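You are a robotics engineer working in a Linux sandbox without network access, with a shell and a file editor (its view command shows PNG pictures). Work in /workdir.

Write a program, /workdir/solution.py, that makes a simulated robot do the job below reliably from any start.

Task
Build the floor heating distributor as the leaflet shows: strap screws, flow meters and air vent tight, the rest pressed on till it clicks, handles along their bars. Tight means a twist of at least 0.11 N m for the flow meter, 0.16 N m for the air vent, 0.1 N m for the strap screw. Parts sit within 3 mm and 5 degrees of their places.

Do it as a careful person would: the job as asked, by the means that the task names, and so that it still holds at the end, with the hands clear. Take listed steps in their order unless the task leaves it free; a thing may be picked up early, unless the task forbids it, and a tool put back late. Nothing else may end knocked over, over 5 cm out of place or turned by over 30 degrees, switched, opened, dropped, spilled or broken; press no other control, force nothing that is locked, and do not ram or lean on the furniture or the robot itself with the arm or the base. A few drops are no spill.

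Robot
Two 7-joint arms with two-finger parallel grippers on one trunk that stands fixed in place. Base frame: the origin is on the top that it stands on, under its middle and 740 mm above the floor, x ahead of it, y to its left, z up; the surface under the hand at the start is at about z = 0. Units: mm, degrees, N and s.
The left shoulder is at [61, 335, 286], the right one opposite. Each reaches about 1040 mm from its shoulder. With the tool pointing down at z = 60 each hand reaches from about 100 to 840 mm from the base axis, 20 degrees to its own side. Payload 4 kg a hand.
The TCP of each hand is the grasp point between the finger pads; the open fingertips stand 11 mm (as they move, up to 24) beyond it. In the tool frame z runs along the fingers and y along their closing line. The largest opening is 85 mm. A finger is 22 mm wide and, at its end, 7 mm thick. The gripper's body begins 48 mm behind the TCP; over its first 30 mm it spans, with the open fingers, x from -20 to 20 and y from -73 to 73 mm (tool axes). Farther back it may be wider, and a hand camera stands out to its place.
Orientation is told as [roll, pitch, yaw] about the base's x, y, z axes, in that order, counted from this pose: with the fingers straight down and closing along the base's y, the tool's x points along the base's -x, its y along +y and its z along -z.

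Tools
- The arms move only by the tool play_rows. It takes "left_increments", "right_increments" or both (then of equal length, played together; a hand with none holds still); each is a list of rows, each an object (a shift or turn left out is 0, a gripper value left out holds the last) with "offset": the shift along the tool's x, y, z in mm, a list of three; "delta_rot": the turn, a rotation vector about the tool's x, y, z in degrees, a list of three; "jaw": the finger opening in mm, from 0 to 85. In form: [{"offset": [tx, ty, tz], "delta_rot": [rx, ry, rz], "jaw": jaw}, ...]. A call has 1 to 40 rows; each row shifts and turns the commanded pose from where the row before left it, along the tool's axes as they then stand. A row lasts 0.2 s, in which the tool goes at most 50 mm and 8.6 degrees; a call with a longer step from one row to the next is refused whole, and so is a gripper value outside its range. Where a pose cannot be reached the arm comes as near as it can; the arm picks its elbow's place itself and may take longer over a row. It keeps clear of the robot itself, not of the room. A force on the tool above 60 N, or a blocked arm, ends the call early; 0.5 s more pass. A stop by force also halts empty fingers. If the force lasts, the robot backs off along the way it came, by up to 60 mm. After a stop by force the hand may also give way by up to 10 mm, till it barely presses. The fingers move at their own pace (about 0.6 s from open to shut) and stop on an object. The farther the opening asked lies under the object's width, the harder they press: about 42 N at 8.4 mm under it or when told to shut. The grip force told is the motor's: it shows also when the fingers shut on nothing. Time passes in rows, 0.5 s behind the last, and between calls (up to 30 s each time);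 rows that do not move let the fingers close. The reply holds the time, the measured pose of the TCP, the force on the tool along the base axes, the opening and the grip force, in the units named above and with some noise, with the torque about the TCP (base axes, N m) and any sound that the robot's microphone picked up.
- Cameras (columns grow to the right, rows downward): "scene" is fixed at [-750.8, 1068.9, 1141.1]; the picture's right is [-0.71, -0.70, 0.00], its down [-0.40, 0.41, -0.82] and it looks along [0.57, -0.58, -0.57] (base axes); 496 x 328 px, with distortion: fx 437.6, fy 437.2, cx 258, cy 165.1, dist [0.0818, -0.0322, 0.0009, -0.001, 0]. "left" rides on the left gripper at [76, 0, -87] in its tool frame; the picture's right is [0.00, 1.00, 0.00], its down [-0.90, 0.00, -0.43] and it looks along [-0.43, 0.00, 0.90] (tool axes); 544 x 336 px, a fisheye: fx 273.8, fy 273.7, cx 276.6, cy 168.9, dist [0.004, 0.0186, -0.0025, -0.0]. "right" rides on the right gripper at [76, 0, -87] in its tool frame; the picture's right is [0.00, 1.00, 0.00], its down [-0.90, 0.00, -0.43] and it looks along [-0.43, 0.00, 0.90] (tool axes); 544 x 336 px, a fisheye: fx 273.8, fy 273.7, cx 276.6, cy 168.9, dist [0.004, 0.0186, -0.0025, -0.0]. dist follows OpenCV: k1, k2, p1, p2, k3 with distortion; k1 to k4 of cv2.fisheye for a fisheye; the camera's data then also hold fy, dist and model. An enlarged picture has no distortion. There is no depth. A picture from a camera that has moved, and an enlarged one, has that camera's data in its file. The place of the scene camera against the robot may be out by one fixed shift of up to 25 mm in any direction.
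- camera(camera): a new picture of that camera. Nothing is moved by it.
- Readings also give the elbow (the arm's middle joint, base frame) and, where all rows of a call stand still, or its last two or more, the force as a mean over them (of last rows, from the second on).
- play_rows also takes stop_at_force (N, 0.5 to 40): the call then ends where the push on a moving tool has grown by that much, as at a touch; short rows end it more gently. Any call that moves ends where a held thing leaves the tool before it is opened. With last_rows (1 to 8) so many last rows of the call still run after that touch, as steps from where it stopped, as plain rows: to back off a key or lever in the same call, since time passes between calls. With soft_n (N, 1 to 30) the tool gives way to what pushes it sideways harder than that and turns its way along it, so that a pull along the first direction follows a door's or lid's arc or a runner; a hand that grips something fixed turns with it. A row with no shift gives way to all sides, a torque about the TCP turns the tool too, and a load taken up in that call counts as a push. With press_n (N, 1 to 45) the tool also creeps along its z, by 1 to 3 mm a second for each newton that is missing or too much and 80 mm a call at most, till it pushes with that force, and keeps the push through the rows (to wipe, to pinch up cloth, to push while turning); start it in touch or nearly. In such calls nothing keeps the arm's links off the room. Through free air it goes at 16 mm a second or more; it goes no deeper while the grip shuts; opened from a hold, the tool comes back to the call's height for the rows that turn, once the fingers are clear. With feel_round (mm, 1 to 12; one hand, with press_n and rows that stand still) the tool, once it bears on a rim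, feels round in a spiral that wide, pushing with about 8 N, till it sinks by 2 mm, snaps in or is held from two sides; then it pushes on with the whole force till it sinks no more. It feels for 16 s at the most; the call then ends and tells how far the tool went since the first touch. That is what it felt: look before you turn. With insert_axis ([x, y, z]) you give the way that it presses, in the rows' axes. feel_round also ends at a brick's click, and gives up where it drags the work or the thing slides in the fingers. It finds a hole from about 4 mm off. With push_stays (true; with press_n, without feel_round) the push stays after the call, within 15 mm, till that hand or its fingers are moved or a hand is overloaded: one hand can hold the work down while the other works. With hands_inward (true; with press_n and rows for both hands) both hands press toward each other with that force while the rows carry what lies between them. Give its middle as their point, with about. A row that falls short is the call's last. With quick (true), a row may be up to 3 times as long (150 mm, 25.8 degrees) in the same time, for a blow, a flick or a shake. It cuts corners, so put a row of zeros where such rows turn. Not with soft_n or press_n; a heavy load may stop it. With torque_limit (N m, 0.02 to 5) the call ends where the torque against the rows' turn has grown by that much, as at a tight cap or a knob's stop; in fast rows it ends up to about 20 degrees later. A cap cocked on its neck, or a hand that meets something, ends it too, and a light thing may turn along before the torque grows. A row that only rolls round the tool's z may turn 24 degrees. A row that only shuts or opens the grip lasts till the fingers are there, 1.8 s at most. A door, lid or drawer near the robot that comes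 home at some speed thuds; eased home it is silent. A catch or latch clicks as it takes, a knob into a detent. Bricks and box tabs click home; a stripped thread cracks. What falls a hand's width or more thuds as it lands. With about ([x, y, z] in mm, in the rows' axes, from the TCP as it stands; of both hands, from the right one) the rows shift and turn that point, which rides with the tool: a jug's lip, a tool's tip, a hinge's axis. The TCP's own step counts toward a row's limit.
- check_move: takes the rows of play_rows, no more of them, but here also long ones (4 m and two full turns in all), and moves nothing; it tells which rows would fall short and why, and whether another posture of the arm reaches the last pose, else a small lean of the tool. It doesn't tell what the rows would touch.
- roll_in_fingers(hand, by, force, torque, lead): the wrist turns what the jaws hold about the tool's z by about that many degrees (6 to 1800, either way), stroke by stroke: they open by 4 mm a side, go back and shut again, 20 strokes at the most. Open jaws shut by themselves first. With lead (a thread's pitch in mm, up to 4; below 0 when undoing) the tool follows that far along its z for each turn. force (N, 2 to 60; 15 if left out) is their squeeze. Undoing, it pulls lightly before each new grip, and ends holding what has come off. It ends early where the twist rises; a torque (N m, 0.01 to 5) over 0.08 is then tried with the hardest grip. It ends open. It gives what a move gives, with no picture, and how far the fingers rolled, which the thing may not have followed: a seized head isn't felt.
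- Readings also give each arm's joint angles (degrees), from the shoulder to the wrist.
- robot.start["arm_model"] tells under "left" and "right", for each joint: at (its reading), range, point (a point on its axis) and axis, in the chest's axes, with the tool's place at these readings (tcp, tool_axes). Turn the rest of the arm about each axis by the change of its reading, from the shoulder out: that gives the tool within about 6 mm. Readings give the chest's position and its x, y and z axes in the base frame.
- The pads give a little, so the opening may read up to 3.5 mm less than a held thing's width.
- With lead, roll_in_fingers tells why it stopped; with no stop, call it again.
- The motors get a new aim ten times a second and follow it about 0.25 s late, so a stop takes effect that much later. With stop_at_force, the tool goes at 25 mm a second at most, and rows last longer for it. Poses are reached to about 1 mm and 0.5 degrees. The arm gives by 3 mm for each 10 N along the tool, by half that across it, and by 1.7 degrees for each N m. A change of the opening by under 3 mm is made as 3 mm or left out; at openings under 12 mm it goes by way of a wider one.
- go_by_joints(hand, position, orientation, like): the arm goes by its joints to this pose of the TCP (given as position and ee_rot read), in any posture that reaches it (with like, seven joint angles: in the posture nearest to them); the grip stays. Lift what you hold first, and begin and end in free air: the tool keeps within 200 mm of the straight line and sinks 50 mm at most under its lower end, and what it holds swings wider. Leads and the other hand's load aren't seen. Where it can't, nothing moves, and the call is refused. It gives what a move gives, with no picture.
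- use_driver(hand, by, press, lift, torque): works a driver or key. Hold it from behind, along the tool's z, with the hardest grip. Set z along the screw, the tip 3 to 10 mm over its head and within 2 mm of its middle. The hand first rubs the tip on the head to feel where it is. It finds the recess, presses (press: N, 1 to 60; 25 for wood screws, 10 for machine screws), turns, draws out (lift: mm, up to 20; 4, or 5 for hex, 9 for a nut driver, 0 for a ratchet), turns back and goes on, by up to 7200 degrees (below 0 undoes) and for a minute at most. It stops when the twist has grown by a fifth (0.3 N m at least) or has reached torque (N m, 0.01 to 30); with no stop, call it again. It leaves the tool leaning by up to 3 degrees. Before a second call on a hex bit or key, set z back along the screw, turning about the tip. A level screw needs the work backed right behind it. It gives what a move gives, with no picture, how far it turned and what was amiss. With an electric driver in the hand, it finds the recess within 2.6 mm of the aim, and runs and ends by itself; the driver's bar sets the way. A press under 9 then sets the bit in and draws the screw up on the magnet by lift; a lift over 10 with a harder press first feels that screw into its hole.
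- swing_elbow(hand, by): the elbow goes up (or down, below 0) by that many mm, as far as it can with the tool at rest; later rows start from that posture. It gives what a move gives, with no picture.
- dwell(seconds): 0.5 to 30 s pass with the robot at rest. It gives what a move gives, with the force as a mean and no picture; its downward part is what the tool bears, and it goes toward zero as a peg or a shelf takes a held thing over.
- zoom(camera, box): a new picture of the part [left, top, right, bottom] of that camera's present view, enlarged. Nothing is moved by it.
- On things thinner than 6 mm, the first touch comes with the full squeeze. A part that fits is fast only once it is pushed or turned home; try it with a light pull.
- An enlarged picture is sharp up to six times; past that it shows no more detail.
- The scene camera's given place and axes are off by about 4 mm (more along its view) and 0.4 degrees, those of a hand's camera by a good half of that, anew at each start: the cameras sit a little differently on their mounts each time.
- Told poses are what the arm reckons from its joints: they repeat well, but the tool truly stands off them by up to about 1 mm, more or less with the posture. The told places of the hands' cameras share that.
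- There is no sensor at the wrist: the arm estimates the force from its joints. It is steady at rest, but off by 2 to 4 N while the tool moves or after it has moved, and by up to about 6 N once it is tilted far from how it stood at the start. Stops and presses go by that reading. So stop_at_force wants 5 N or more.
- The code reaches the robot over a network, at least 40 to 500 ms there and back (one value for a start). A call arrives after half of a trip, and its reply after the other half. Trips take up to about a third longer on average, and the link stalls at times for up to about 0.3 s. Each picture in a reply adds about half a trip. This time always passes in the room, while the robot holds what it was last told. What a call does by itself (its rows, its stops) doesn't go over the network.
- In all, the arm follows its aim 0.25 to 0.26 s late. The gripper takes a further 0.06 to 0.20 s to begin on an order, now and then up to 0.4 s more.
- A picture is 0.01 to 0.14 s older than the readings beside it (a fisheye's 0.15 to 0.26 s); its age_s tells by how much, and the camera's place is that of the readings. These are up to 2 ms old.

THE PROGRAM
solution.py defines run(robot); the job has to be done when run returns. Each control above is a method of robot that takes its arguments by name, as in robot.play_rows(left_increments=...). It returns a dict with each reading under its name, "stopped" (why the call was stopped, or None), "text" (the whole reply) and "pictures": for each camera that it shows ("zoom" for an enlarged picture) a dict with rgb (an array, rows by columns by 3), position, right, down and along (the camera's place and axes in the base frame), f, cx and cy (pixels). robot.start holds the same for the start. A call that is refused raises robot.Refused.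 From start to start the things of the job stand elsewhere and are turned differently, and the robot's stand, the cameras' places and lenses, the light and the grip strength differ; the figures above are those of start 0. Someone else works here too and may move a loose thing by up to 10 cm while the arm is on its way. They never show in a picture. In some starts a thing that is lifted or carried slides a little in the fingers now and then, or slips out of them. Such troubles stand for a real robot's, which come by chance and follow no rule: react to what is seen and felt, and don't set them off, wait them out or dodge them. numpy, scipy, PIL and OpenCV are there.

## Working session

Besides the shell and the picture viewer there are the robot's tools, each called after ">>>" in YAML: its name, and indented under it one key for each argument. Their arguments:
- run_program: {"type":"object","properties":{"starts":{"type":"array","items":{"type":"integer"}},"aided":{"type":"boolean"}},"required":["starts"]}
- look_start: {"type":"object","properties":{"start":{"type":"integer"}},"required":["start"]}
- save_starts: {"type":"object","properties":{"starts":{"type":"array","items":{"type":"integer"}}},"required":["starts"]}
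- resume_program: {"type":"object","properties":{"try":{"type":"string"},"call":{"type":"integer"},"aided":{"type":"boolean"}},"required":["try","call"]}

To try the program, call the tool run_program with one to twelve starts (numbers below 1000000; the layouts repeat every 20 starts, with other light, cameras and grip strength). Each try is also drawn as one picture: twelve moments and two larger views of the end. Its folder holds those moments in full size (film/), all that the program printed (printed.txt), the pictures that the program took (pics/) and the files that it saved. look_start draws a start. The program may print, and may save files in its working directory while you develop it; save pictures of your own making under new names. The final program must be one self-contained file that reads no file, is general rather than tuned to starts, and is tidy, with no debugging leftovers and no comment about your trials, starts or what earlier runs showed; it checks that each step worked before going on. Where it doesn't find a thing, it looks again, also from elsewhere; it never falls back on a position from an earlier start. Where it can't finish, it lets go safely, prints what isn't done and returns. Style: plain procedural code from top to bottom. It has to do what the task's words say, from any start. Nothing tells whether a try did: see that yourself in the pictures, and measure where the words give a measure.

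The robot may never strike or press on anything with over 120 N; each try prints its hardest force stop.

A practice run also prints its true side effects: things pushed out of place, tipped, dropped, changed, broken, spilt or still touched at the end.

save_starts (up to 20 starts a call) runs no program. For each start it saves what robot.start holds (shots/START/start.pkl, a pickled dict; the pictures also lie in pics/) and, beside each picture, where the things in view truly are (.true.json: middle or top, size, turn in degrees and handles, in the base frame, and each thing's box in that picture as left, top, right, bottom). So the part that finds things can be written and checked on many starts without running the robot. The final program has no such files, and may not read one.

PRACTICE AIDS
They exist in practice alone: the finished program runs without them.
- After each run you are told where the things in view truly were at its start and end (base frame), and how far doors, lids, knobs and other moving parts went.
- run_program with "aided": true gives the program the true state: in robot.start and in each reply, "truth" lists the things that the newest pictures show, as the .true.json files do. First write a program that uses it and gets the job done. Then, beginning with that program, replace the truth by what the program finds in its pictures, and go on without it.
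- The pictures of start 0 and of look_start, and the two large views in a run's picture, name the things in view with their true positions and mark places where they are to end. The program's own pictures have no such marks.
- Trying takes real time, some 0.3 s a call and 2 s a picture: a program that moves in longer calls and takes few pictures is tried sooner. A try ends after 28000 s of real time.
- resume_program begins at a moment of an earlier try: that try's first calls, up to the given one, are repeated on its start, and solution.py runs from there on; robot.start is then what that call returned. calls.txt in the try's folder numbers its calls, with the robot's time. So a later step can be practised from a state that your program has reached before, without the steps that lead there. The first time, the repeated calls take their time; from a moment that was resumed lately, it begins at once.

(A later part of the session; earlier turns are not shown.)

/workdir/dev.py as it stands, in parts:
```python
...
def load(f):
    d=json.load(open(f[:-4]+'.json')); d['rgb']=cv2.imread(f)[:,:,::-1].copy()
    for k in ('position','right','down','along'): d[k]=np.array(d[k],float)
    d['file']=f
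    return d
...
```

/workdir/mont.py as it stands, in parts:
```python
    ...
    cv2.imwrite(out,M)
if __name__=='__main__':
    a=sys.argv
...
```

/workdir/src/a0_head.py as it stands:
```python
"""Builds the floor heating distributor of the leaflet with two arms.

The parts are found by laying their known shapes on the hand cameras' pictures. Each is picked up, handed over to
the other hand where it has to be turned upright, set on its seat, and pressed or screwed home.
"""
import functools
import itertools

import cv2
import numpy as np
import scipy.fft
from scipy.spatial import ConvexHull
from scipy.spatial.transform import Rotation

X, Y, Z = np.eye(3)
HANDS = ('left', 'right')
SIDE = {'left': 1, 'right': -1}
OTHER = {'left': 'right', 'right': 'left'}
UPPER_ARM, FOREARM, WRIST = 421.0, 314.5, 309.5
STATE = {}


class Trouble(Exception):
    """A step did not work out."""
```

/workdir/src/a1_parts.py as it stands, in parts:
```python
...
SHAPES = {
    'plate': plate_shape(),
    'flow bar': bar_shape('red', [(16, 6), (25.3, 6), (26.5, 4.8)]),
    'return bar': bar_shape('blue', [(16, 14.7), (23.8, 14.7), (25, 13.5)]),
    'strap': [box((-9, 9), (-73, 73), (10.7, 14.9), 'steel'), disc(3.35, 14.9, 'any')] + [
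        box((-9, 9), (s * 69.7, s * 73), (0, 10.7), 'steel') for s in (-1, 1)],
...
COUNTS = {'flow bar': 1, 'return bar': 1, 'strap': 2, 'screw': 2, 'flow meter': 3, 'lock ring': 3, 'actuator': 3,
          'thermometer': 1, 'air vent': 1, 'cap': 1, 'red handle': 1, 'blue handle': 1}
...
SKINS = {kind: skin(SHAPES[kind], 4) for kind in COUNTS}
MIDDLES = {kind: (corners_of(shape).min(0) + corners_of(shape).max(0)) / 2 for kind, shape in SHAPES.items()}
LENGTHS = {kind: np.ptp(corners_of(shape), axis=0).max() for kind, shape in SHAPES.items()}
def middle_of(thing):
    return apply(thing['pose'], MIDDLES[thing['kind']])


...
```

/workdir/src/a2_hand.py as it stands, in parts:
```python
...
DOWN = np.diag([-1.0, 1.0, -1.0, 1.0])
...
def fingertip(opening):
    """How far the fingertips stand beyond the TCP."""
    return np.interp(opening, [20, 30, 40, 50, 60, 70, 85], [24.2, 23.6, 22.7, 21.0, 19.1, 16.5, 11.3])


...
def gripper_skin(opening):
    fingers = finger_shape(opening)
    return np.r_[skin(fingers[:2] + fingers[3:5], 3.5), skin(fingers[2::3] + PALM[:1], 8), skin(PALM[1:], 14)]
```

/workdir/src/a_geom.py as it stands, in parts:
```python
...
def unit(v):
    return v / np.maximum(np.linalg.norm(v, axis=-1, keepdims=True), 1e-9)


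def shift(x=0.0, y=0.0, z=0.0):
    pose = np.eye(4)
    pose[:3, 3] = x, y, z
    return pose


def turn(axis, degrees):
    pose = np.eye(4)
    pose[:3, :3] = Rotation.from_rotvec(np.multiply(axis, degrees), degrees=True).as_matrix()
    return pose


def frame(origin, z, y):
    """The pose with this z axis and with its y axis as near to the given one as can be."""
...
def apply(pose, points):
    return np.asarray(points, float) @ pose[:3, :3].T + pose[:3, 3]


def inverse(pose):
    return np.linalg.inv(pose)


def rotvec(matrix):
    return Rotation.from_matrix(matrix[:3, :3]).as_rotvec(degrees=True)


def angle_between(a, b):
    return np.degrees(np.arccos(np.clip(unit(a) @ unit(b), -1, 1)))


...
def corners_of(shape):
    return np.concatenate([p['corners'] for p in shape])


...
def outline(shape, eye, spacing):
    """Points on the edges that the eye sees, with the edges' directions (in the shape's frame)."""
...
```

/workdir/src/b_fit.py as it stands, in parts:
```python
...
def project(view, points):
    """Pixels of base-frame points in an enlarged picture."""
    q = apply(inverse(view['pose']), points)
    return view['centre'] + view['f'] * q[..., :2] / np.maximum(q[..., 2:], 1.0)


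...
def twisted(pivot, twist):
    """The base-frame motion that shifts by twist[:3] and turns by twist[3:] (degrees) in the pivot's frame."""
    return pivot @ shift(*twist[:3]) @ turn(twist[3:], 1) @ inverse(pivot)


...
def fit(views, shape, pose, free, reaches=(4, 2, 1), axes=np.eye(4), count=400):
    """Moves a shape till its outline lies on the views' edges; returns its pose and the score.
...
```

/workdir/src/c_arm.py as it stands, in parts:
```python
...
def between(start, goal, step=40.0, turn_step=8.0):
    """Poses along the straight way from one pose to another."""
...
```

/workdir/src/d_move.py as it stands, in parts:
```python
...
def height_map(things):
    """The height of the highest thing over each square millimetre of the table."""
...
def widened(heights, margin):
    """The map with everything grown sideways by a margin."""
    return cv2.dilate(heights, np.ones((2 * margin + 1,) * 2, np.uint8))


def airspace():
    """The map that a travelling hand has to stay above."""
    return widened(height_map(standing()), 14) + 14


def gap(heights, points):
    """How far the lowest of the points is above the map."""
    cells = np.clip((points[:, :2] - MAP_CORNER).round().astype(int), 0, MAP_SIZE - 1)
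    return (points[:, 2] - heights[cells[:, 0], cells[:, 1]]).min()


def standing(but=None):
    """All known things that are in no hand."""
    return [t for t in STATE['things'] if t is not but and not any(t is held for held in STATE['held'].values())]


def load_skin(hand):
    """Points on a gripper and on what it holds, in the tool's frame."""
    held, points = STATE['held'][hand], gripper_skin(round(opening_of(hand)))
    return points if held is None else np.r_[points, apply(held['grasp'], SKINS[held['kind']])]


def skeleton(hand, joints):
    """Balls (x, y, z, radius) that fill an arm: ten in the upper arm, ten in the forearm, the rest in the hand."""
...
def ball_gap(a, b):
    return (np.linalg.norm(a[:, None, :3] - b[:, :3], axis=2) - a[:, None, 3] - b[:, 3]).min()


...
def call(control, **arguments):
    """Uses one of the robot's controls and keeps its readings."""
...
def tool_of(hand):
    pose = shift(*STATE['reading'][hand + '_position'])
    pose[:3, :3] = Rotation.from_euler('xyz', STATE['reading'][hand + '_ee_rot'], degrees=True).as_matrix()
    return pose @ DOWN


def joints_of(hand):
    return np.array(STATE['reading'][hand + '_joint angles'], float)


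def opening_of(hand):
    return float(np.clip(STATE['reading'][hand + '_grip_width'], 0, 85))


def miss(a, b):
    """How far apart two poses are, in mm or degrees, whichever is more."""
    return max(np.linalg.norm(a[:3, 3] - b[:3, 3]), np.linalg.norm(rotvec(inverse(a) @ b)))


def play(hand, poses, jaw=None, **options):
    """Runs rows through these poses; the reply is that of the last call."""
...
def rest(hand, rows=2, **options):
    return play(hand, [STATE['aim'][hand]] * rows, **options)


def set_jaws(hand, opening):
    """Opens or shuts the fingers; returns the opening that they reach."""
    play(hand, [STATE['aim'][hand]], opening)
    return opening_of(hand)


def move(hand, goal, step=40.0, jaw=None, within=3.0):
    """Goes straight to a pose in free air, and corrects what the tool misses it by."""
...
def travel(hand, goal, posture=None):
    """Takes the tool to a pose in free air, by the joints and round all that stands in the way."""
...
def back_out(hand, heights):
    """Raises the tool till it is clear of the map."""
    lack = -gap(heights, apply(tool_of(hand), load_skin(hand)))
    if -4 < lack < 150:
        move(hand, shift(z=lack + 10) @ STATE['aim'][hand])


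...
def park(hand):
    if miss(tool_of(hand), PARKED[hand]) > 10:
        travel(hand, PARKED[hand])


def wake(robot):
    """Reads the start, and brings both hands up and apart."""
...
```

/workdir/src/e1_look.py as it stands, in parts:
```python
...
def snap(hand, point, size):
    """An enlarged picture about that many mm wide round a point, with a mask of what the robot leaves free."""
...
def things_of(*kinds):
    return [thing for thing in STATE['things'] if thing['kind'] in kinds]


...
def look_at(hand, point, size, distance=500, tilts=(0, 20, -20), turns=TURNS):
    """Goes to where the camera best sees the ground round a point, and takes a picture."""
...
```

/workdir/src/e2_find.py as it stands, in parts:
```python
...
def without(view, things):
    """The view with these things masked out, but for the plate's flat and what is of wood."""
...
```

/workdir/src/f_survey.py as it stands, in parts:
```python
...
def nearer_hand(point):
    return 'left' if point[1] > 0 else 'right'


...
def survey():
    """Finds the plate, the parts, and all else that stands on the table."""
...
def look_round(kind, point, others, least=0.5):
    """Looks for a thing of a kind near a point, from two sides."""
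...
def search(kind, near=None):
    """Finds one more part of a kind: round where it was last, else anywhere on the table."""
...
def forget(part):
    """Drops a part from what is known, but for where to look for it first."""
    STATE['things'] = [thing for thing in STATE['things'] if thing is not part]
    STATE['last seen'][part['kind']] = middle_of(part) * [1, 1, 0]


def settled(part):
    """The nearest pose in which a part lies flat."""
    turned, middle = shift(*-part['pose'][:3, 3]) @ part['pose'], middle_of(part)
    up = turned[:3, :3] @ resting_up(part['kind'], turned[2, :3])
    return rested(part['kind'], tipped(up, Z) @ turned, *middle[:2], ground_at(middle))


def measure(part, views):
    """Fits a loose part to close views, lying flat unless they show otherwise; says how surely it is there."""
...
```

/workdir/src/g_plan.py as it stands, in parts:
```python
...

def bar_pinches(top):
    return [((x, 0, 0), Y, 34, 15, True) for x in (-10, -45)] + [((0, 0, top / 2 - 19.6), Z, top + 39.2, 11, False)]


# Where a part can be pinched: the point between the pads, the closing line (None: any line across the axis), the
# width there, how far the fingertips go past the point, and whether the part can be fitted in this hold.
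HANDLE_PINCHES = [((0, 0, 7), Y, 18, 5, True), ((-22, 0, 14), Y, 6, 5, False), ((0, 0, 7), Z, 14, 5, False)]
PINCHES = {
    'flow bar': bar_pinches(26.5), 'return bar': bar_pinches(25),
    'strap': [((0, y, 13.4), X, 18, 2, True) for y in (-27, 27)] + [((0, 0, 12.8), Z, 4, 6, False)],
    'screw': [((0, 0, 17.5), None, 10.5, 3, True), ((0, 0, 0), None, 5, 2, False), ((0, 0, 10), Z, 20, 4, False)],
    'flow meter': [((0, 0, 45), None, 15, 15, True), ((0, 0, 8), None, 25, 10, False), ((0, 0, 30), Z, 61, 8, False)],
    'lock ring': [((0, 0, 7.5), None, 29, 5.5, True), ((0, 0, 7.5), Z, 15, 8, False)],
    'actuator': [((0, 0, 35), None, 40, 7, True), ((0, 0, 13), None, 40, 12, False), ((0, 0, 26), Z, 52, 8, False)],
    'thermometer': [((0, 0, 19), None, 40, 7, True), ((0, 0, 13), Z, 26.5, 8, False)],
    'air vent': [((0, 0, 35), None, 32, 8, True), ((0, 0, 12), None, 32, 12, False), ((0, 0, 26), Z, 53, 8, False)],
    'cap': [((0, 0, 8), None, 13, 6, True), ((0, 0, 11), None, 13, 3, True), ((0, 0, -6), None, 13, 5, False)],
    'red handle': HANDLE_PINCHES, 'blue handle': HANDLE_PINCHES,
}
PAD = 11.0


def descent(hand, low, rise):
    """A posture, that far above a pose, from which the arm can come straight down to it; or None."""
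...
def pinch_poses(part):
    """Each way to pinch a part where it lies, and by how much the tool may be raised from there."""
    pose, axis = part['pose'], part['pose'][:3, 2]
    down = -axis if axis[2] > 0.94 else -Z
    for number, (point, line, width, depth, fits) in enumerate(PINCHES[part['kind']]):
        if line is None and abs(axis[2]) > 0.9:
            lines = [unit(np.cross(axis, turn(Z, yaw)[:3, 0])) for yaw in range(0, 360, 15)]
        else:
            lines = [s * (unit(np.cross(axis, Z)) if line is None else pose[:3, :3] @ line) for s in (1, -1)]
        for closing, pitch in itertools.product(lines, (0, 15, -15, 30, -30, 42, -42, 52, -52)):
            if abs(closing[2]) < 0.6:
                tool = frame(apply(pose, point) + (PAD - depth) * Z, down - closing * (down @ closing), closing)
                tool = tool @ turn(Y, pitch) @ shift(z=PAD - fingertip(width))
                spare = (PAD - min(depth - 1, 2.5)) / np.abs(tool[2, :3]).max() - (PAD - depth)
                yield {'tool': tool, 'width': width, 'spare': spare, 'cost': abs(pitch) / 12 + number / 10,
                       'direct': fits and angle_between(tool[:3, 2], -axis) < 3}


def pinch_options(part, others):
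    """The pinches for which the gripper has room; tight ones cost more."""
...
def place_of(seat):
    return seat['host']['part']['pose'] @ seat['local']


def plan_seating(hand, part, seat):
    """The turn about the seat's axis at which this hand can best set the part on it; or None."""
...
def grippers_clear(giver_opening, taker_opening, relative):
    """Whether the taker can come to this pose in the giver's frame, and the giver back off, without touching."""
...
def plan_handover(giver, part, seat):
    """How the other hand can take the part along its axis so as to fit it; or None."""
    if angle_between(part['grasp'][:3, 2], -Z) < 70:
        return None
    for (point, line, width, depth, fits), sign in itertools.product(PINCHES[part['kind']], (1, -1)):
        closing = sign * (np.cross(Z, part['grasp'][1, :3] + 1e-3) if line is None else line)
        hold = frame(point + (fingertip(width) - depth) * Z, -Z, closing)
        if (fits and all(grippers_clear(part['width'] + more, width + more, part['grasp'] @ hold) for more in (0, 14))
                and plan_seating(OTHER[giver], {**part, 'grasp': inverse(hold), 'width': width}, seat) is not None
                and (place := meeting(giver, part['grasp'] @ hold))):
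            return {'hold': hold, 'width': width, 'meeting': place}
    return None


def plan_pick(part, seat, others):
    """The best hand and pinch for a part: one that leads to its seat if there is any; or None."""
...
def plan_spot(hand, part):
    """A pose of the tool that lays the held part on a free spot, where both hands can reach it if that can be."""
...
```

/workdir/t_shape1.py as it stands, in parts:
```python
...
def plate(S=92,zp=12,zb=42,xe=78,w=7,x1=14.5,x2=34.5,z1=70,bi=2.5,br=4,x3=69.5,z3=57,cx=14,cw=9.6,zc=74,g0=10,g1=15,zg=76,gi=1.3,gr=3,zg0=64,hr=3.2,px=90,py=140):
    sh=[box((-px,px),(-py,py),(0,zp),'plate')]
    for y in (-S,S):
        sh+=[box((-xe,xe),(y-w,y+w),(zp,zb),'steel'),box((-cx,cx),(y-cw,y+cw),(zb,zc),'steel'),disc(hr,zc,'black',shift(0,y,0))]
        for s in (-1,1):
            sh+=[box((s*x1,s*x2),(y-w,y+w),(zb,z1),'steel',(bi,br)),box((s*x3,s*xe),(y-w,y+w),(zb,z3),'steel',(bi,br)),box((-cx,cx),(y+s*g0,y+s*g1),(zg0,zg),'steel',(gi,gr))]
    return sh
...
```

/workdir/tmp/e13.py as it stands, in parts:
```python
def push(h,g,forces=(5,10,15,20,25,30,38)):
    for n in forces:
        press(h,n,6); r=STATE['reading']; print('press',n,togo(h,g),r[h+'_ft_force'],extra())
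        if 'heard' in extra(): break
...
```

```bash
cd /workdir; cat > src/h_handle.py <<'E'


# ---------------------------------------------------------------- picking up, handing over and putting down

def holder(part):
    return next((hand for hand in HANDS if STATE['held'][hand] is part), None)


def held_pose(hand):
    """Brings the pose of what a hand holds up to date."""
    part = STATE['held'][hand]
    part['pose'] = tool_of(hand) @ part['grasp']
    return part['pose']


def frame_size(part):
    return min(LENGTHS[part['kind']] * 1.15 + 50, 380)


def come_over(hand, low):
    """Travels to a pose clear above a low one, in a posture that can go down to it."""
    rise = max(20, 4 - gap(airspace(), apply(low, load_skin(hand))))
    posture = descent(hand, low, rise)
    if posture is None:
        raise Trouble(f'the {hand} hand cannot reach there')
    travel(hand, shift(z=rise) @ low, posture)


def feel_way(hand, goal, force=6, gentle=14):
    """Goes straight to a pose, slowly at the end, and stops at a touch; returns how far it stayed off."""
    way = STATE['aim'][hand][:3, 3] - goal[:3, 3]
    poses, near = [goal], STATE['aim'][hand]
    if np.linalg.norm(way) > gentle:
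        near = shift(*unit(way) * gentle) @ goal
        poses = between(STATE['aim'][hand], near, 5) + between(near, goal, 2.01) + poses
    else:
        poses = between(near, goal, 2.01) + poses
    play(hand, poses, stop_at_force=force)
    return (tool_of(hand)[:3, 3] - goal[:3, 3]) @ unit(way)


def grips(hand, width):
    return max(width - 4.5, 1.5) < opening_of(hand) < width + 3.5


def take(hand, part, width):
    """Shuts the fingers on a part that lies between them."""
    set_jaws(hand, 0)
    log('  grip', hand, opening_of(hand), 'of', width, quiet=True)  #dev
    if not grips(hand, width):
        opened = opening_of(hand)
        set_jaws(hand, max(opened, width) + 12)
        raise Trouble(f'the fingers shut to {opened:.0f} mm on the {part["kind"]}')
    grasp = inverse(tool_of(hand)) @ part['pose']
    STATE['held'] = {other: part if other == hand else None for other in HANDS}
    part.update(grasp=grasp, width=width)


def let_go(hand, more=10):
    part = STATE['held'][hand]
    held_pose(hand)
    set_jaws(hand, part['width'] + more)
    STATE['held'][hand] = None


def pick(part, seat):
    """Looks closely at a loose part and picks it up."""
    plan = plan_pick(part, seat, standing(but=part))
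    hand = use(plan['hand'] if plan else nearer_hand(middle_of(part)))
    set_jaws(hand, 85)
    first = look_at(hand, middle_of(part), frame_size(part), 170 + 0.6 * frame_size(part), (0, 15, -15, 30))
    if first and measure(part, [first]) < 0.45:
        forget(part)
        raise Trouble(f'the {part["kind"]} is not where it was')
    plan = plan_pick(part, seat, standing(but=part))
    if plan is None:
        raise Trouble(f'there is no room to take the {part["kind"]}')
    hand = use(plan['hand'])
    log('pick', part['kind'], hand, middle_of(part).round(), 'cost %.1f' % plan['cost'], 'tilt %.0f' % angle_between(plan['tool'][:3, 2], -Z), plan['leads on'])  #dev
    set_jaws(hand, plan['opening'])
    part.setdefault('tried', []).append((hand, plan['tool']))
    come_over(hand, plan['tool'])
    above = max(12 - gap(widened(height_map([part]), 30), apply(plan['tool'], load_skin(hand))), 20)
    if tool_of(hand)[2, 3] > plan['tool'][2, 3] + above + 25 and feel_way(hand, shift(z=above) @ plan['tool'], 8, 0) > 5:
        raise Trouble(f'something is in the way to the {part["kind"]}')
    rest(hand, 1)
    views = [view for view in (first, snap(hand, middle_of(part), frame_size(part))) if view]
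    if measure(part, views) < 0.4:
        raise Trouble(f'the {part["kind"]} has moved')
    options = [option for option in pinch_options(part, standing(but=part)) if option['width'] == plan['width']]
    pinch = min(options, key=lambda option: miss(option['tool'], plan['tool']) + option['cost'] / 10, default=None)
    if pinch is None or miss(pinch['tool'], plan['tool']) > 10:
        part['tried'].pop()
        raise Trouble(f'the {part["kind"]} lies otherwise than thought')
    move(hand, shift(z=tool_of(hand)[2, 3] - pinch['tool'][2, 3]) @ pinch['tool'], jaw=pinch['opening'], within=1)
    if (left := feel_way(hand, pinch['tool'], 8)) > 2:
        raise Trouble(f'the fingers met something {left:.0f} mm over the {part["kind"]}')
    part['up'] = part['pose'][2, :3].copy()
    take(hand, part, pinch['width'])
    part['grasp'] = centred(inverse(pinch['tool']) @ part['pose'], part['grasp'])
    part['tried'].pop()
    move(hand, shift(z=12) @ pinch['tool'], 4)
    back_out(hand, airspace())
    check_hold(hand)


def centred(planned, found):
    """The fingers bring a part to their middle and in line; along the pads it stays as it was found."""
    return shift(*(found - planned)[:3, 3] * [1, 0, 1]) @ planned


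def check_hold(hand):
    """Makes sure that a hand still holds its part, and measures anew how it does where the part has slid."""
    part = STATE['held'][hand]
    if not grips(hand, part['width']):
        raise Trouble(f'the {part["kind"]} is not held as it was')
    rest(hand, 1)
    pose, shape = held_pose(hand), SHAPES[part['kind']]
    view = snap(hand, middle_of(part), frame_size(part))
    across = frame([0, 0, 0], middle_of(part) - view['pose'][:3, 3], tool_of(hand)[:3, 1])
    seen, edges = fit([view], shape, pose, (0, 1, 4), (4, 2, 1), across)
    moved = np.linalg.norm(np.cross(apply(seen - pose, corners_of(shape)), across[:3, 2]), axis=1).max()
    log('  hold', part['kind'], 'moved %.1f edges %.2f' % (moved, edges), 'w', opening_of(hand), (inverse(across)[:3, :3] @ (middle_of({**part, 'pose': seen}) - middle_of(part))).round(1), rotvec(inverse(across) @ seen @ inverse(pose) @ across).round(1), quiet=True); draw('h_' + part['kind'], view, [part])  #dev
    if moved > 1.5 + LENGTHS[part['kind']] / 100 or edges < 0.2:
        remeasure_hold(hand, view)


def remeasure_hold(hand, view):
    """Finds how a part lies between the pads, with the other hand's camera as a second eye."""
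    part, tool = STATE['held'][hand], tool_of(hand)
    side = look_at(OTHER[hand], middle_of(part), frame_size(part) + 20, 280, (55, -55, 40, -40), TURNS[:5])
    views, middle = [view, side] if side else [view], inverse(tool) @ part['pose'] @ shift(*MIDDLES[part['kind']])
    guesses = [tool @ shift(x, 0, z) @ twisted(shift(*middle[:3, 3]), [0, 0, 0, 0, tilt, 0]) @ part['grasp']
               for x, z, tilt in ((0, 0, 0), (6, 0, 0), (-6, 0, 0), (0, 0, 15), (0, 0, -15), (0, 7, 0), (0, -7, 0))]
    pose, edges = max((fit(views, SHAPES[part['kind']], guess, (0, 2, 4), (6, 4, 2, 1), tool) for guess in guesses),
                      key=lambda fitted: fitted[1])
    log('slid', part['kind'], (inverse(tool) @ pose @ shift(*MIDDLES[part['kind']]) - middle)[:3, 3].round(1), rotvec(inverse(tool) @ pose @ inverse(part['grasp'])).round(1), round(edges, 2), len(views)); [draw('s_' + part['kind'], v, [{**part, 'pose': pose}]) for v in views]  #dev
    if edges > 0.2:
        part['grasp'] = inverse(tool) @ pose
    park(OTHER[hand])


def hand_over(giver, plan):
    """Passes a part to the other hand, which takes it along its axis."""
    taker, part, hold = OTHER[giver], STATE['held'][giver], plan['hold']
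    tool, giver_posture, taker_posture = plan['meeting']
    park(taker)
    travel(giver, tool, giver_posture)
    set_jaws(taker, plan['width'] + 14)
    travel(taker, held_pose(giver) @ hold @ shift(z=-130), taker_posture)
    move(taker, part['pose'] @ hold @ shift(z=-42))
    views = [snap(hand, middle_of(part), frame_size(part)) for hand in HANDS]
    pose, edges = fit(views, SHAPES[part['kind']], held_pose(giver), range(5), (6, 4, 2, 1), part['pose'])
    log('  meet', part['kind'], (inverse(part['pose'] @ hold) @ pose @ hold)[:3, 3].round(1), round(angle_between(pose[:3, 2], part['pose'][:3, 2]), 1), round(edges, 2), quiet=True); [draw('o_' + part['kind'], v, [{**part, 'pose': pose}]) for v in views]  #dev
    if edges > 0.2:
        part.update(pose=pose, grasp=inverse(tool_of(giver)) @ pose)
    if not grips(giver, part['width']) or not grippers_clear(part['width'], plan['width'], part['grasp'] @ hold):
        raise Trouble(f'the {part["kind"]} has slid too far to be handed over')
    move(taker, part['pose'] @ hold @ shift(z=-42), within=1)
    if feel_way(taker, part['pose'] @ hold, 7, 8) > 2:
        raise Trouble(f'the {taker} hand met something at the handover')
    giver_width = part['width']
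    take(taker, part, plan['width'])
    part.update(grasp=centred(inverse(hold), part['grasp']), up=Z)
    set_jaws(giver, giver_width + 14)
    move(giver, STATE['aim'][giver] @ shift(z=-130), 25)
    park(giver)


def put_aside(hand):
    """Lays what a hand holds on a free spot."""
    tool = plan_spot(use(hand), STATE['held'][hand])
    log('aside', STATE['held'][hand]['kind'], tool[:3, 3].round())  #dev
    come_over(hand, tool)
    feel_way(hand, shift(z=-0.5) @ tool, 5)
    part = STATE['held'][hand]
    let_go(hand)
    part['pose'] = settled(part)
    back_out(hand, airspace())


def recover():
    """After a trouble: notes what has been lost, and gets the hands up and apart."""
    for hand in HANDS:
        part = STATE['held'][hand]
        if part and opening_of(hand) < max(0.3 * part['width'], 1.5):
            held_pose(hand)
            STATE['held'][hand] = None
            forget(part)
        elif part:
            part['width'] = part['width'] if grips(hand, part['width']) else opening_of(hand)
    if ball_gap(*(skeleton(hand, joints_of(hand)) for hand in HANDS)) < 30:
        for hand in HANDS:
            if not STATE['held'][hand]:
                move(hand, STATE['aim'][hand] @ shift(z=-130), 25)
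    for hand in HANDS:
        back_out(hand, airspace())
E
cat > src/i_fit.py <<'E'


# ---------------------------------------------------------------- fitting a part

# How far above its final place a part comes to rest before it is pressed or screwed home.
STANDS_PROUD = {'flow bar': 0, 'return bar': 0, 'strap': 0, 'screw': 6.2, 'flow meter': 5.8, 'lock ring': 2,
                'actuator': 1.2, 'thermometer': 5.6, 'air vent': 5.6, 'cap': 3, 'red handle': 4, 'blue handle': 4}
TIGHT = {'screw': 0.1, 'flow meter': 0.11, 'air vent': 0.16}
UNLATCHED = ('flow bar', 'return bar', 'strap')


def leaflet_seats(plate):
    """The leaflet's steps in their order: each part's kind, the seat of what carries it, and its pose on that."""
    def seats(kind, hosts, poses):
        return [{'kind': kind, 'host': host, 'local': pose} for host in hosts for pose in poses]

    base = [{'part': plate}]
    flow = seats('flow bar', base, [shift(52, 0, 59.5) @ turn(Z, -90)])
    back = seats('return bar', base, [shift(-52, 0, 59.5) @ turn(Z, -90)])
    straps = seats('strap', base, [shift(0, y, 64.9) @ turn(Z, 90) for y in (-92, 92)])
    meters = seats('flow meter', flow, [shift(x, 0, 16.3) for x in (-50, 0, 50)])
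    vent = seats('air vent', flow, [shift(128, 0, 16.1)])
    bars = sorted(flow + back, key=lambda seat: min(
        [abs(middle_of(bar)[1] - plate['pose'][1, 3]) for bar in things_of(seat['kind'])], default=999))
    return (bars + straps + seats('screw', straps, [shift(z=-1.4)]) + meters + seats('lock ring', meters, [shift(z=12.5)])
            + seats('actuator', back, [shift(x, 0, 16.1) for x in (-50, 0, 50)])
            + seats('thermometer', back, [shift(128, 0, 15.3)]) + vent + seats('cap', vent, [shift(z=47)])
            + seats('blue handle', back, [shift(-142, 0, 25)]) + seats('red handle', flow, [shift(-142, 0, 25)]))


def press(hand, force, **options):
    """Pushes straight down for a while and eases off; returns how high the tool was under the push."""
    reply = rest(hand, 4 if options else 14, press_n=force, insert_axis=(-tool_of(hand)[2, :3]).tolist(), **options)
    tool = tool_of(hand)
    STATE['aim'][hand] = shift(z=-0.3 * max(reply[hand + '_ft_force'][2] - 3, 0)) @ tool
    play(hand, [tool] * 2)
    return tool[2, 3]


def look_at_seat(hand, seat):
    """From just above a seat, measures where the thing that carries it is."""
    host, part = seat['host']['part'], STATE['held'][hand]
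    held_pose(hand)
    spots = [[x, 0, 0] for x in (-92, 92)] if 'bar' in part['kind'] else [[0, 0, 10]]
    views = [without(snap(hand, apply(place_of(seat), spot), 190 if host['kind'] == 'plate' else 120),
                     standing(but=host) + [part]) for spot in spots]
    pose, edges = fit(views, SHAPES[host['kind']], host['pose'], (0, 1), (2.5, 1.5, 1), count=1200)
    log('  host', host['kind'], (pose - host['pose'])[:2, 3].round(1), round(edges, 2), quiet=True); draw('t_' + part['kind'], views[0], [part, {**host, 'pose': pose}])  #dev
    if edges > 0.25 and miss(pose, host['pose']) < 4:
        host['pose'] = pose


def set_on(hand, seat, spin):
    """Lowers the held part onto its seat, feeling for it where need be; a push fit is pushed in at once."""
    part = STATE['held'][hand]
    kind, resting = part['kind'], shift(z=STANDS_PROUD[part['kind']])
    come_over(use(hand), resting @ place_of(seat) @ turn(Z, spin) @ inverse(part['grasp']))
    grasp = part['grasp']
    check_hold(hand)
    if part['grasp'] is not grasp and plan_seating(hand, part, seat) is None:
        return
    look_at_seat(hand, seat)
    goal = resting @ place_of(seat) @ turn(Z, spin) @ inverse(part['grasp'])
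    move(hand, shift(z=max(0, 8 - gap(widened(height_map(standing()), 4), apply(goal, load_skin(hand))))) @ goal, within=0.8)
    snaps = STATE['snaps']
    left = feel_way(hand, shift(z=-3) @ goal, 5, 18) - 3
    log('  down', kind, (tool_of(hand) - goal)[:3, 3].round(1), quiet=True)  #dev
    if left > 1.5:
        left = press(hand, 10 if kind in UNLATCHED else 7, feel_round=4) - goal[2, 3]
        log('felt', kind, (tool_of(hand) - goal)[:3, 3].round(1))  #dev
    if left > 3 or not grips(hand, part['width']):
        back_out(hand, airspace())
        if grips(hand, part['width']):
            remeasure_hold(hand, snap(hand, apply(held_pose(hand), MIDDLES[kind]), frame_size(part)))
        raise Trouble(f'the {kind} did not go onto its seat')
    if kind not in TIGHT and kind not in UNLATCHED:
        press(hand, 28)
    let_go(hand, 8)
    part.update(seat=seat, pose=place_of(seat) @ turn(Z, spin), snapped=STATE['snaps'] > snaps)
    seat.update(part=part, hand=hand)


def upright_tool(hand, seat):
    """The tool pointing down along the seat's axis, turned as it is now, its middle on the seat."""
    return frame(place_of(seat)[:3, 3], -place_of(seat)[:3, 2], tool_of(hand)[:3, 1])


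def touch_top(hand, seat, force=0):
    """Feels the top of a seated part with the fingertips, and may press it; returns how far it stands proud."""
    part, tool = seat['part'], upright_tool(hand, seat)
    opening = 18 if part['kind'] == 'lock ring' else 0
    tool = shift(z=-gap(height_map([part]), apply(tool, gripper_skin(opening)))) @ tool
    clear = shift(z=STANDS_PROUD[part['kind']] + 7) @ tool
    move(hand, shift(z=clear[2, 3] - tool_of(hand)[2, 3]) @ STATE['aim'][hand])
    move(hand, clear, jaw=opening)
    set_jaws(hand, opening)
    proud = feel_way(hand, shift(z=-4) @ tool, 5, 20) - 4
    if force and proud > -3:
        proud = press(hand, force) - tool[2, 3]
    move(hand, clear)
    log('  top', part['kind'], round(proud, 1), 'force', force, 'snapped', part['snapped'], quiet=True)  #dev
    return proud


def press_home(hand, seat):
    """Presses a part from above unless it has clicked already, and checks its height."""
    part = seat['part']
    for force in (0 if part['snapped'] else 45, 45):
        if abs(touch_top(hand, seat, force)) < 2:
            return
    raise Trouble(f'the {part["kind"]} is not home')


def screw_home(hand, seat):
    """Rolls a part in the fingers till it is tight, and checks its height."""
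    kind = seat['kind']
    point, _, width, depth, _ = PINCHES[kind][0]
    for _ in range(3):
        tool = shift(z=point[2] - depth + fingertip(width) + STANDS_PROUD[kind] / 2) @ upright_tool(hand, seat)
        set_jaws(hand, width + 8)
        move(hand, tool, 10, within=0.8)
        if kind == 'screw':
            feel_way(hand, shift(z=-4) @ tool, 5)
            move(hand, shift(z=tool_of(hand)[2, 3] + 0.8 - tool[2, 3]) @ tool, within=0.5)
            log('  floor', (tool_of(hand) - tool)[:3, 3].round(1), quiet=True)  #dev
        stops = 0
        for _ in range(7):
            text = call('roll_in_fingers', hand=hand, by=1800 if not stops else 200, force=30, lead=0.05,
                        torque=1.5 * TIGHT[kind])['text']
            STATE['aim'][hand] = tool_of(hand)
            stops = stops + 1 if 'torque asked for' in text or 'too hard' in text else 0
            if stops == 2 or 'on nothing' in text:
                break
        proud = touch_top(hand, seat)
        if stops == 2 and abs(proud) < 2:
            return
        if abs(proud - 3) > 6:
            break
    raise Trouble(f'the {kind} is not tight')
E
cat > src/z_run.py <<'E'


# ---------------------------------------------------------------- the job

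def loose_parts(*kinds):
    return [thing for thing in standing() if thing['kind'] in (kinds or COUNTS) and not thing.get('seat')]


def distance(a, b):
    """The gap between two things."""
    a, b = (apply(thing['pose'], SKINS[thing['kind']][::4]) for thing in (a, b))
    return cKDTree(a).query(b)[0].min()


def in_the_way(part, seat):
    """A loose part that lies where this one is to go, or that could not be taken any more once it is there."""
    fitted = {'kind': seat['kind'], 'pose': place_of(seat)}
    for other in loose_parts():
        rest_of = [thing for thing in standing(but=other) if thing is not part]
        apart = distance(other, fitted)
        if other is not part and (apart < 15 or apart < 90 and not plan_pick(other, None, rest_of + [fitted])):
            if plan_pick(other, None, standing(but=other)):
                return other
    return None


def choose(seat):
    """The part to pick up next: one for the seat, or one that has to be moved aside first."""
    kind = seat['kind']
    if not loose_parts(kind):
        search(kind, STATE['last seen'].pop(kind, None))
    parts = sorted(loose_parts(kind), key=lambda part: np.linalg.norm(middle_of(part) - place_of(seat)[:3, 3]))
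    for part in parts:
        if plan_pick(part, None, standing(but=part)):
            return in_the_way(part, seat) or part
    neighbours = sorted(loose_parts(), key=lambda other: distance(other, parts[0]))[1:]
    return next((other for other in neighbours if distance(other, parts[0]) < 60
                 and plan_pick(other, None, standing(but=other))), parts[0])


def advance(seat):
    """Does the next thing that brings a part nearer to being home on this seat."""
    hand = next((hand for hand in HANDS if STATE['held'][hand]), None)
    part = STATE['held'].get(hand)
    if seat.get('part'):
        try:
            (screw_home if seat['kind'] in TIGHT else press_home)(seat['hand'], seat)
        except Trouble:
            seat.pop('part')['seat'] = None
            raise
        seat['done'] = True
    elif part is None:
        part = choose(seat)
        pick(part, seat if part['kind'] == seat['kind'] else None)
    elif part['kind'] == seat['kind'] and (spin := plan_seating(hand, part, seat)) is not None:
        set_on(hand, seat, spin)
    elif part['kind'] == seat['kind'] and (plan := plan_handover(hand, part, seat)):
        hand_over(hand, plan)
    else:
        put_aside(hand)


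def install(seat):
    """Fits one part, starting over from where things stand after each trouble."""
    troubles = 0
    for _ in range(40):
        try:
            advance(seat)
        except Trouble as trouble:
            print(f'{trouble}; trying again')
            log('trouble', trouble, quiet=True)  #dev
            troubles += 1
            if troubles > 9:
                raise
            recover()
        if seat.get('done'):
            seat.pop('maps', None)
            log('done', seat['kind'], quiet=True)  #dev
            return
    raise Trouble(f'the {seat["kind"]} could not be brought to its seat')


def find_cradles(places):
    """With the bars gone, the cradles that lay under them can be seen."""
    for place in places:
        if not any(np.linalg.norm(middle_of(cradle) - place) < 80 for cradle in things_of('cradle')):
            STATE['things'] += look_round('cradle', place, standing(), 0.7)


def finish():
    """Lays down whatever is still held, and takes the hands away."""
    for step in [recover] + [functools.partial(action, hand) for action in (put_down_if_held, park) for hand in HANDS]:
        try:
            step()
        except Trouble as trouble:
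            print(trouble)


def put_down_if_held(hand):
    if STATE['held'][hand]:
        put_aside(hand)


def run(robot):
    seats = []
    try:
        wake(robot)
        seats = leaflet_seats(survey())
        bar_places = [middle_of(bar) for bar in things_of('flow bar', 'return bar') if middle_of(bar)[2] > 38]
        for seat in seats:
            install(seat)
            if seat is seats[1]:
                find_cradles(bar_places)
    except Trouble as trouble:
        print(f'stopping, since {trouble}')
    finish()
    left = [seat['kind'] for seat in seats if not seat.get('done')] if seats else ['everything']
    print('not done: ' + ', '.join(left) if left else 'the distributor is built')
    log('end')  #dev
E
sed -i 's/^from scipy.spatial import ConvexHull$/from scipy.spatial import ConvexHull, cKDTree/' src/a0_head.py
cat > devlog.py <<'E'


import pickle, time, os
_N = [0, 0]
_LOG = open('log.txt', 'a') if __name__ != '__main__' else None
def log(*a, quiet=False):
    line = '%.0f #%d ' % (STATE['reading']['time'], _N[0]) + ' '.join(str(x.tolist() if isinstance(x, np.ndarray) else x) for x in a)
    if a[0] == 'end': line += ' cpu %.0f' % time.process_time()
    if _LOG: _LOG.write(line + '\n'); _LOG.flush()
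    else: print(line)
def log_call(control, arguments, reply):
    _N[0] += 1
    extra = [l for l in reply['text'].splitlines() if not l.startswith(('time', 'left_', 'right_', 'chest'))]
    if control != 'zoom' and (extra or reply['stopped']): log('    >', control, {k: v for k, v in arguments.items() if 'incr' not in k and k not in ('like', 'insert_axis')}, ' | '.join(extra)[:300])
def keep_views(name, views):
    if KEEP: pickle.dump([{**{k: v for k, v in w.items() if k not in ('maps', 'free')}, 'free': np.packbits(w['free'] > 0.5)} for w in views if w], open(name + '.pkl', 'wb'))
def draw(name, view, items):
    im = view['rgb'][:, :, ::-1].copy()
    for t in items:
        eye = apply(inverse(t['pose']), view['pose'][:3, 3]); sc = view['f'] / np.linalg.norm(eye)
        P, _ = outline(SHAPES[t['kind']], eye, 3 / sc)
        u = project(view, apply(t['pose'], P)).round().astype(int); u = u[((u >= 0) & (u < im.shape[1::-1])).all(1)]
        im[u[:, 1], u[:, 0]] = (0, 255, 0)
    _N[1] += 1
    cv2.imwrite('d%04d_%03d_%s.jpg' % (_N[0], _N[1], name.replace(' ', '_')), im, [1, 92])
KEEP = True
E
cat >> dv2.py <<'E'
def log(*a,quiet=False): print(*a)
def draw(*a): pass
def offline(k):
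    start=pickle.load(open(f'shots/{k}/start.pkl','rb'))
    STATE.update(reading=dict(start), chest=np.array(start['chest position']), model={}, aim={}, snaps=0,held=dict.fromkeys(HANDS), mount={h: np.eye(4) for h in HANDS})
    for hand in HANDS:
        model = {name: np.array(value, float) for name, value in start['arm_model'][hand].items()}
        model.update(axis=unit(model['axis']), tool=frame(model['tcp'], *model['tool_axes'][:0:-1]))
        STATE['model'][hand], STATE['aim'][hand] = model, tool_of(hand)
E
cat > tmp/plan1.py <<'E'
exec(open('/workdir/dv2.py').read())
cv2.setNumThreads(1)
def settool(hand,tool):
    STATE['reading'][hand+'_position']=tool[:3,3]; STATE['reading'][hand+'_ee_rot']=Rotation.from_matrix((tool@DOWN)[:3,:3]).as_euler('xyz',degrees=True)
for k in map(int,sys.argv[1:]):
    offline(k); STATE['things']=pickle.load(open(f'tmp/det_{k}.pkl','rb')); plate=STATE['things'][0]; t0=time.process_time(); out=[]
    for y in (-235,235):
        c={'kind':'cradle','pose':plate['pose']@shift(36,y)}
        STATE['things']=[t for t in STATE['things'] if not(t['kind']=='cradle' and np.linalg.norm(middle_of(t)-middle_of(c))<80)]+[c]
    for seat in leaflet_seats(plate):
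        if not loose_parts(seat['kind']): out.append('NONE '+seat['kind']); seat['part']={'kind':seat['kind'],'pose':place_of(seat)}; continue
        for n in range(6):
            part=choose(seat); mine=part['kind']==seat['kind']
            plan=plan_pick(part,seat if mine else None,standing(but=part))
            if plan is None: out.append(f"STUCK {part['kind']}{middle_of(part).round()}"); break
            hand=plan['hand']; tilt=angle_between(plan['tool'][:3,2],-Z)
            if plan['leads on']:
                if plan['cost']>2.5: out.append(f"{part['kind']}:{hand[0]}:c{plan['cost']:.1f},t{tilt:.0f},s{(plan['opening']-plan['width'])/2:.0f}")
                break
            part.update(grasp=inverse(plan['tool'])@part['pose'],width=plan['width'],up=part['pose'][2,:3].copy()); STATE['held'][hand]=part; settool(hand,plan['tool'])
            was=middle_of(part)
            try: tool=plan_spot(hand,part)
            except Trouble as e: out.append('NOSPOT '+part['kind']); STATE['held'][hand]=None; break
            part['pose']=tool@part['grasp']; part['pose']=settled(part); STATE['held'][hand]=None
            out.append(f"aside{'' if mine else '*'} {part['kind']}:{hand[0]}:t{tilt:.0f},s{(plan['opening']-plan['width'])/2:.0f},w{plan['width']} {was[:2].round().astype(int).tolist()}>{middle_of(part)[:2].round().astype(int).tolist()}")
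        else: out.append('LOOP '+seat['kind'])
        part.update(seat=seat,pose=place_of(seat)); seat['part']=part; seat.pop('maps',0)
    print(k,f'{time.process_time()-t0:.0f}s','; '.join(out),flush=True)
E
export OMP_NUM_THREADS=1 OPENBLAS_NUM_THREADS=1; timeout 500 python tmp/plan1.py 0 1
```

```text
0 9s aside screw:l:t0,s5,w5 [484, 308]>[480, 100]; aside screw:l:t0,s9,w10.5 [480, 100]>[480, 100]; aside screw:l:t0,s9,w10.5 [480, 100]>[480, 100]; aside screw:l:t0,s9,w10.5 [480, 100]>[480, 100]; aside screw:l:t0,s9,w10.5 [480, 100]>[480, 100]; aside screw:l:t0,s9,w10.5 [480, 100]>[480, 100]; LOOP screw; aside screw:r:t15,s9,w10.5 [209, 395]>[160, 60]; aside screw:l:t0,s9,w10.5 [160, 60]>[180, 60]; aside screw:l:t0,s9,w10.5 [180, 60]>[180, 60]; aside screw:l:t0,s9,w10.5 [180, 60]>[180, 60]; aside screw:l:t0,s9,w10.5 [180, 60]>[180, 60]; aside screw:l:t0,s9,w10.5 [180, 60]>[180, 60]; LOOP screw; blue handle:l:c2.5,t0,s9
1 7s return bar:l:c7.7,t30,s2; aside screw:l:t0,s9,w10.5 [238, 517]>[480, 100]; aside screw:l:t0,s9,w10.5 [480, 100]>[480, 80]; aside screw:l:t0,s9,w10.5 [480, 80]>[480, 80]; aside screw:l:t0,s9,w10.5 [480, 80]>[480, 80]; aside screw:l:t0,s9,w10.5 [480, 80]>[480, 80]; aside screw:l:t0,s9,w10.5 [480, 80]>[480, 80]; LOOP screw; STUCK screw[348. 343.   5.]; aside flow meter:l:t0,s9,w15 [438, 336]>[480, 100]; flow meter:l:c3.8,t30,s9; actuator:r:c2.7,t30,s9; aside blue handle:l:t0,s9,w18 [269, -267]>[320, -200]
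```

```bash
cd /workdir; python - <<'E'
s=open('/workdir/src/g_plan.py').read()
a=s.index('def bar_pinches'); b=s.index('PAD = 11.0')
s=s[:a]+'''def bar_pinches(top):
    return [((x, 0, 0), Y, 34, 15, 'fit') for x in (-10, -45)] + [((0, 0, top / 2 - 19.6), Z, top + 39.2, 11, 'any')]


# Where a part can be pinched: the point between the pads, the closing line (None: any line across the axis), the
# width there, how far the fingertips go past the point, and the use: to fit the part, or with the pads' edge alone.
HANDLE_PINCHES = [((0, 0, 7), Y, 18, 5, 'fit'), ((-26, 0, 14), Y, 6, 5, 'edge'), ((0, 0, 7), Z, 14, 5, 'any')]
PINCHES = {
    'flow bar': bar_pinches(26.5), 'return bar': bar_pinches(25),
    'strap': [((0, y, 13.4), X, 18, 2, 'fit') for y in (-27, 27)] + [((0, 0, 12.8), Z, 4, 6, 'any')],
    'screw': [((0, 0, 17.5), None, 10.5, 3, 'fit'), ((0, 0, -2.5), None, 5, 2, 'edge'), ((0, 0, 10), Z, 20, 4, 'any')],
    'flow meter': [((0, 0, 45), None, 15, 15, 'fit'), ((0, 0, 8), None, 25, 10, 'any'), ((0, 0, 30), Z, 61, 8, 'any')],
    'lock ring': [((0, 0, 7.5), None, 29, 5.5, 'fit'), ((0, 0, 7.5), Z, 15, 8, 'any')],
    'actuator': [((0, 0, 35), None, 40, 7, 'fit'), ((0, 0, 12), None, 40, 12, 'any'), ((0, 0, 26), Z, 52, 8, 'any')],
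    'thermometer': [((0, 0, 19), None, 40, 7, 'fit'), ((0, 0, 13), Z, 26.5, 8, 'any')],
    'air vent': [((0, 0, 35), None, 32, 8, 'fit'), ((0, 0, 11), None, 32, 12, 'any'), ((0, 0, 26), Z, 53, 8, 'any')],
    'cap': [((0, 0, 8), None, 13, 6, 'fit'), ((0, 0, 11), None, 13, 3, 'fit'), ((0, 0, -6), None, 13, 5, 'edge')],
    'red handle': HANDLE_PINCHES, 'blue handle': HANDLE_PINCHES,
}
PITCHES = (0, 15, -15, 30, -30, 42, -42, 52, -52)
'''+s[b:]
s=s.replace("for number, (point, line, width, depth, fits) in enumerate","for number, (point, line, width, depth, purpose) in enumerate")
s=s.replace("itertools.product(lines, (0, 15, -15, 30, -30, 42, -42, 52, -52)):","itertools.product(lines, [0] if purpose == 'edge' else PITCHES):")
s=s.replace("""                spare = (PAD - min(depth - 1, 2.5)) / np.abs(tool[2, :3]).max() - (PAD - depth)
""","""                spare = max((PAD - min(depth - 1.5, 2.5)) / np.abs(tool[2, :3]).max() - (PAD - depth), 2)
""")
s=s.replace("'direct': fits and angle","'direct': purpose == 'fit' and angle")
s=s.replace("for (point, line, width, depth, fits), sign in","for (point, line, width, depth, purpose), sign in")
s=s.replace("if (fits and all(grippers_clear(part['width'] + more, width + more, part['grasp'] @ hold) for more in (0, 14))","if (purpose == 'fit'\n                and all(grippers_clear(part['width'] + more, width + more, part['grasp'] @ hold) for more in (0, 12))")
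open('/workdir/src/g_plan.py','w').write(s)
s=open('/workdir/src/h_handle.py').read()
s=s.replace("plan['width'] + 14","plan['width'] + 12").replace("giver_width + 14","giver_width + 12")
open('/workdir/src/h_handle.py','w').write(s)
E
export OMP_NUM_THREADS=1 OPENBLAS_NUM_THREADS=1; (python tmp/plan1.py 0 1 2 3 4 5 6 7 8 9 > tmp/p_a.txt 2>&1 &  python tmp/plan1.py 10 11 12 13 14 15 16 17 18 19 > tmp/p_b.txt 2>&1; wait); cat tmp/p_a.txt tmp/p_b.txt | cut -c1-700
```

```text
0 7s aside screw:r:t15,s9,w10.5 [209, 395]>[160, 60]; blue handle:l:c2.5,t0,s9
1 6s return bar:l:c7.7,t30,s2; STUCK screw[348. 343.   5.]; aside flow meter:l:t0,s9,w15 [438, 336]>[480, 100]; flow meter:l:c3.8,t30,s9; actuator:r:c2.7,t30,s9; aside blue handle:l:t0,s9,w18 [269, -267]>[320, -200]
2 7s aside* flow meter:r:t15,s5,w25 [297, 257]>[480, 40]; aside flow meter:l:t16,s9,w61 [438, 155]>[480, 140]; aside blue handle:r:t30,s9,w18 [198, -449]>[340, -240]
3 6s aside lock ring:l:t15,s9,w29 [134, 493]>[160, 80]; aside actuator:l:t0,s5,w52 [199, 0]>[180, 20]; air vent:l:c3.8,t42,s9; blue handle:l:c4.0,t0,s2; aside red handle:l:t15,s9,w18 [252, 487]>[480, 100]
4 6s aside screw:l:t30,s9,w10.5 [641, 405]>[480, -20]; aside flow meter:r:t16,s9,w61 [202, 215]>[160, 80]; aside lock ring:l:t30,s9,w29 [165, 434]>[160, -40]; actuator:l:c3.0,t15,s5; aside blue handle:l:t0,s9,w18 [200, -251]>[320, -200]
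5 6s actuator:r:c4.5,t52,s9; aside thermometer:r:t0,s9,w40 [491, -517]>[460, -120]; aside blue handle:r:t0,s9,w6 [253, -472]>[160, -40]; red handle:r:c2.6,t0,s9
6 8s aside flow bar:l:t15,s9,w34 [212, 456]>[600, -140]; aside strap:l:t15,s5,w18 [433, 45]>[480, 40]; aside flow meter:r:t16,s9,w61 [137, 262]>[160, -60]; aside flow meter:l:t0,s9,w15 [470, 473]>[480, 100]; aside lock ring:l:t30,s9,w29 [216, 398]>[160, -60]; aside thermometer:r:t30,s9,w40 [125, 34]>[140, 40]; aside thermometer:r:t15,s9,w40 [140, 40]>[160, 40]
7 7s strap:r:c4.2,t0,s2; aside screw:l:t52,s5,w10.5 [151, 45]>[320, 160]; aside lock ring:r:t15,s5,w29 [124, -23]>[160, -20]; aside thermometer:r:t30,s9,w40 [185, -389]>[160, 60]; aside cap:l:t0,s9,w13 [479, 350]>[400, 160]
8 25s aside* flow meter:r:t31,s5,w61 [424, 59]>[340, 240]; flow bar:r:c4.0,t1,s2; STUCK lock ring[74. 50.  8.]; actuator:r:c2.5,t30,s9; aside thermometer:r:t0,s9,w40 [210, -625]>[460, -120]; aside red handle:l:t15,s9,w18 [303, 332]>[320, 200]
9 5s STUCK screw[ 575. -333.    5.]; aside lock ring:l:t15,s9,w29 [249, 403]>[320, 200]; actuator:r:c3.5,t42,s9
10 9s aside* strap:r:t0,s9,w18 [223, 76]>[400, -360]; STUCK blue handle[ 74. -74.  10.]; aside red handle:l:t15,s9,w18 [291, 356]>[340, 260]
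11 6s aside screw:r:t0,s3,w10.5 [145, -37]>[180, -40]; aside screw:r:t15,s9,w10.5 [109, 256]>[160, 60]; aside lock ring:l:t15,s9,w29 [605, 117]>[480, 40]; aside blue handle:r:t30,s9,w18 [110, -454]>[140, 20]; aside blue handle:r:t0,s9,w6 [140, 20]>[160, 40]; blue handle:r:c4.0,t0,s2; red handle:r:c2.6,t0,s9
12 7s aside screw:l:t15,s5,w10.5 [599, 138]>[480, 40]; flow meter:r:c2.7,t15,s9; aside lock ring:l:t15,s9,w29 [127, -46]>[160, -40]; aside actuator:r:t30,s9,w52 [22, -446]>[320, 180]; aside blue handle:r:t30,s9,w18 [122, -450]>[140, 20]; aside blue handle:r:t0,s9,w6 [140, 20]>[160, 40]; blue handle:r:c4.0,t0,s2
13 6s flow meter:l:c2.7,t15,s9; aside lock ring:l:t30,s9,w29 [100, 439]>[340, 260]; aside blue handle:r:t30,s9,w18 [227, -421]>[360, -340]; aside red handle:l:t52,s9,w18 [160, 294]>[340, 260]
14 6s STUCK strap[ 591. -337.    7.]; aside screw:l:t42,s9,w10.5 [141, 291]>[300, 160]; screw:l:c2.6,t0,s5; actuator:r:c2.8,t15,s9; aside thermometer:r:t0,s9,w40 [541, -483]>[460, -120]; air vent:l:c9.0,t42,s2; aside blue handle:r:t15,s9,w18 [222, -490]>[160, 40]
15 5s strap:r:c4.5,t0,s2; aside thermometer:r:t30,s9,w40 [108, 57]>[160, 0]; air vent:l:c5.3,t52,s9; aside blue handle:l:t0,s9,w18 [259, -200]>[300, -160]
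16 7s aside screw:l:t0,s9,w10.5 [671, 337]>[480, 100]; flow meter:r:c2.9,t15,s9; aside flow meter:l:t30,s9,w25 [202, 419]>[160, -80]; aside cap:l:t15,s9,w13 [282, 394]>[480, 100]; aside red handle:r:t0,s9,w6 [50, 235]>[160, -40]
17 5s STUCK screw[380. 254.   5.]; flow meter:l:c2.7,t15,s9; aside lock ring:l:t15,s9,w29 [230, 516]>[160, 60]
18 5s aside screw:l:t42,s9,w10.5 [133, 406]>[320, 260]; aside red handle:l:t15,s9,w18 [177, 479]>[340, 260]
19 6s aside* strap:r:t0,s9,w18 [437, 56]>[480, -60]; aside screw:l:t15,s5,w10.5 [434, 172]>[480, 100]; STUCK screw[ 553. -200.    5.]; aside lock ring:l:t15,s9,w29 [206, 517]>[160, 60]; actuator:l:c2.8,t15,s5; actuator:r:c3.6,t42,s9; aside blue handle:l:t30,s9,w18 [54, -220]>[120, -100]
```

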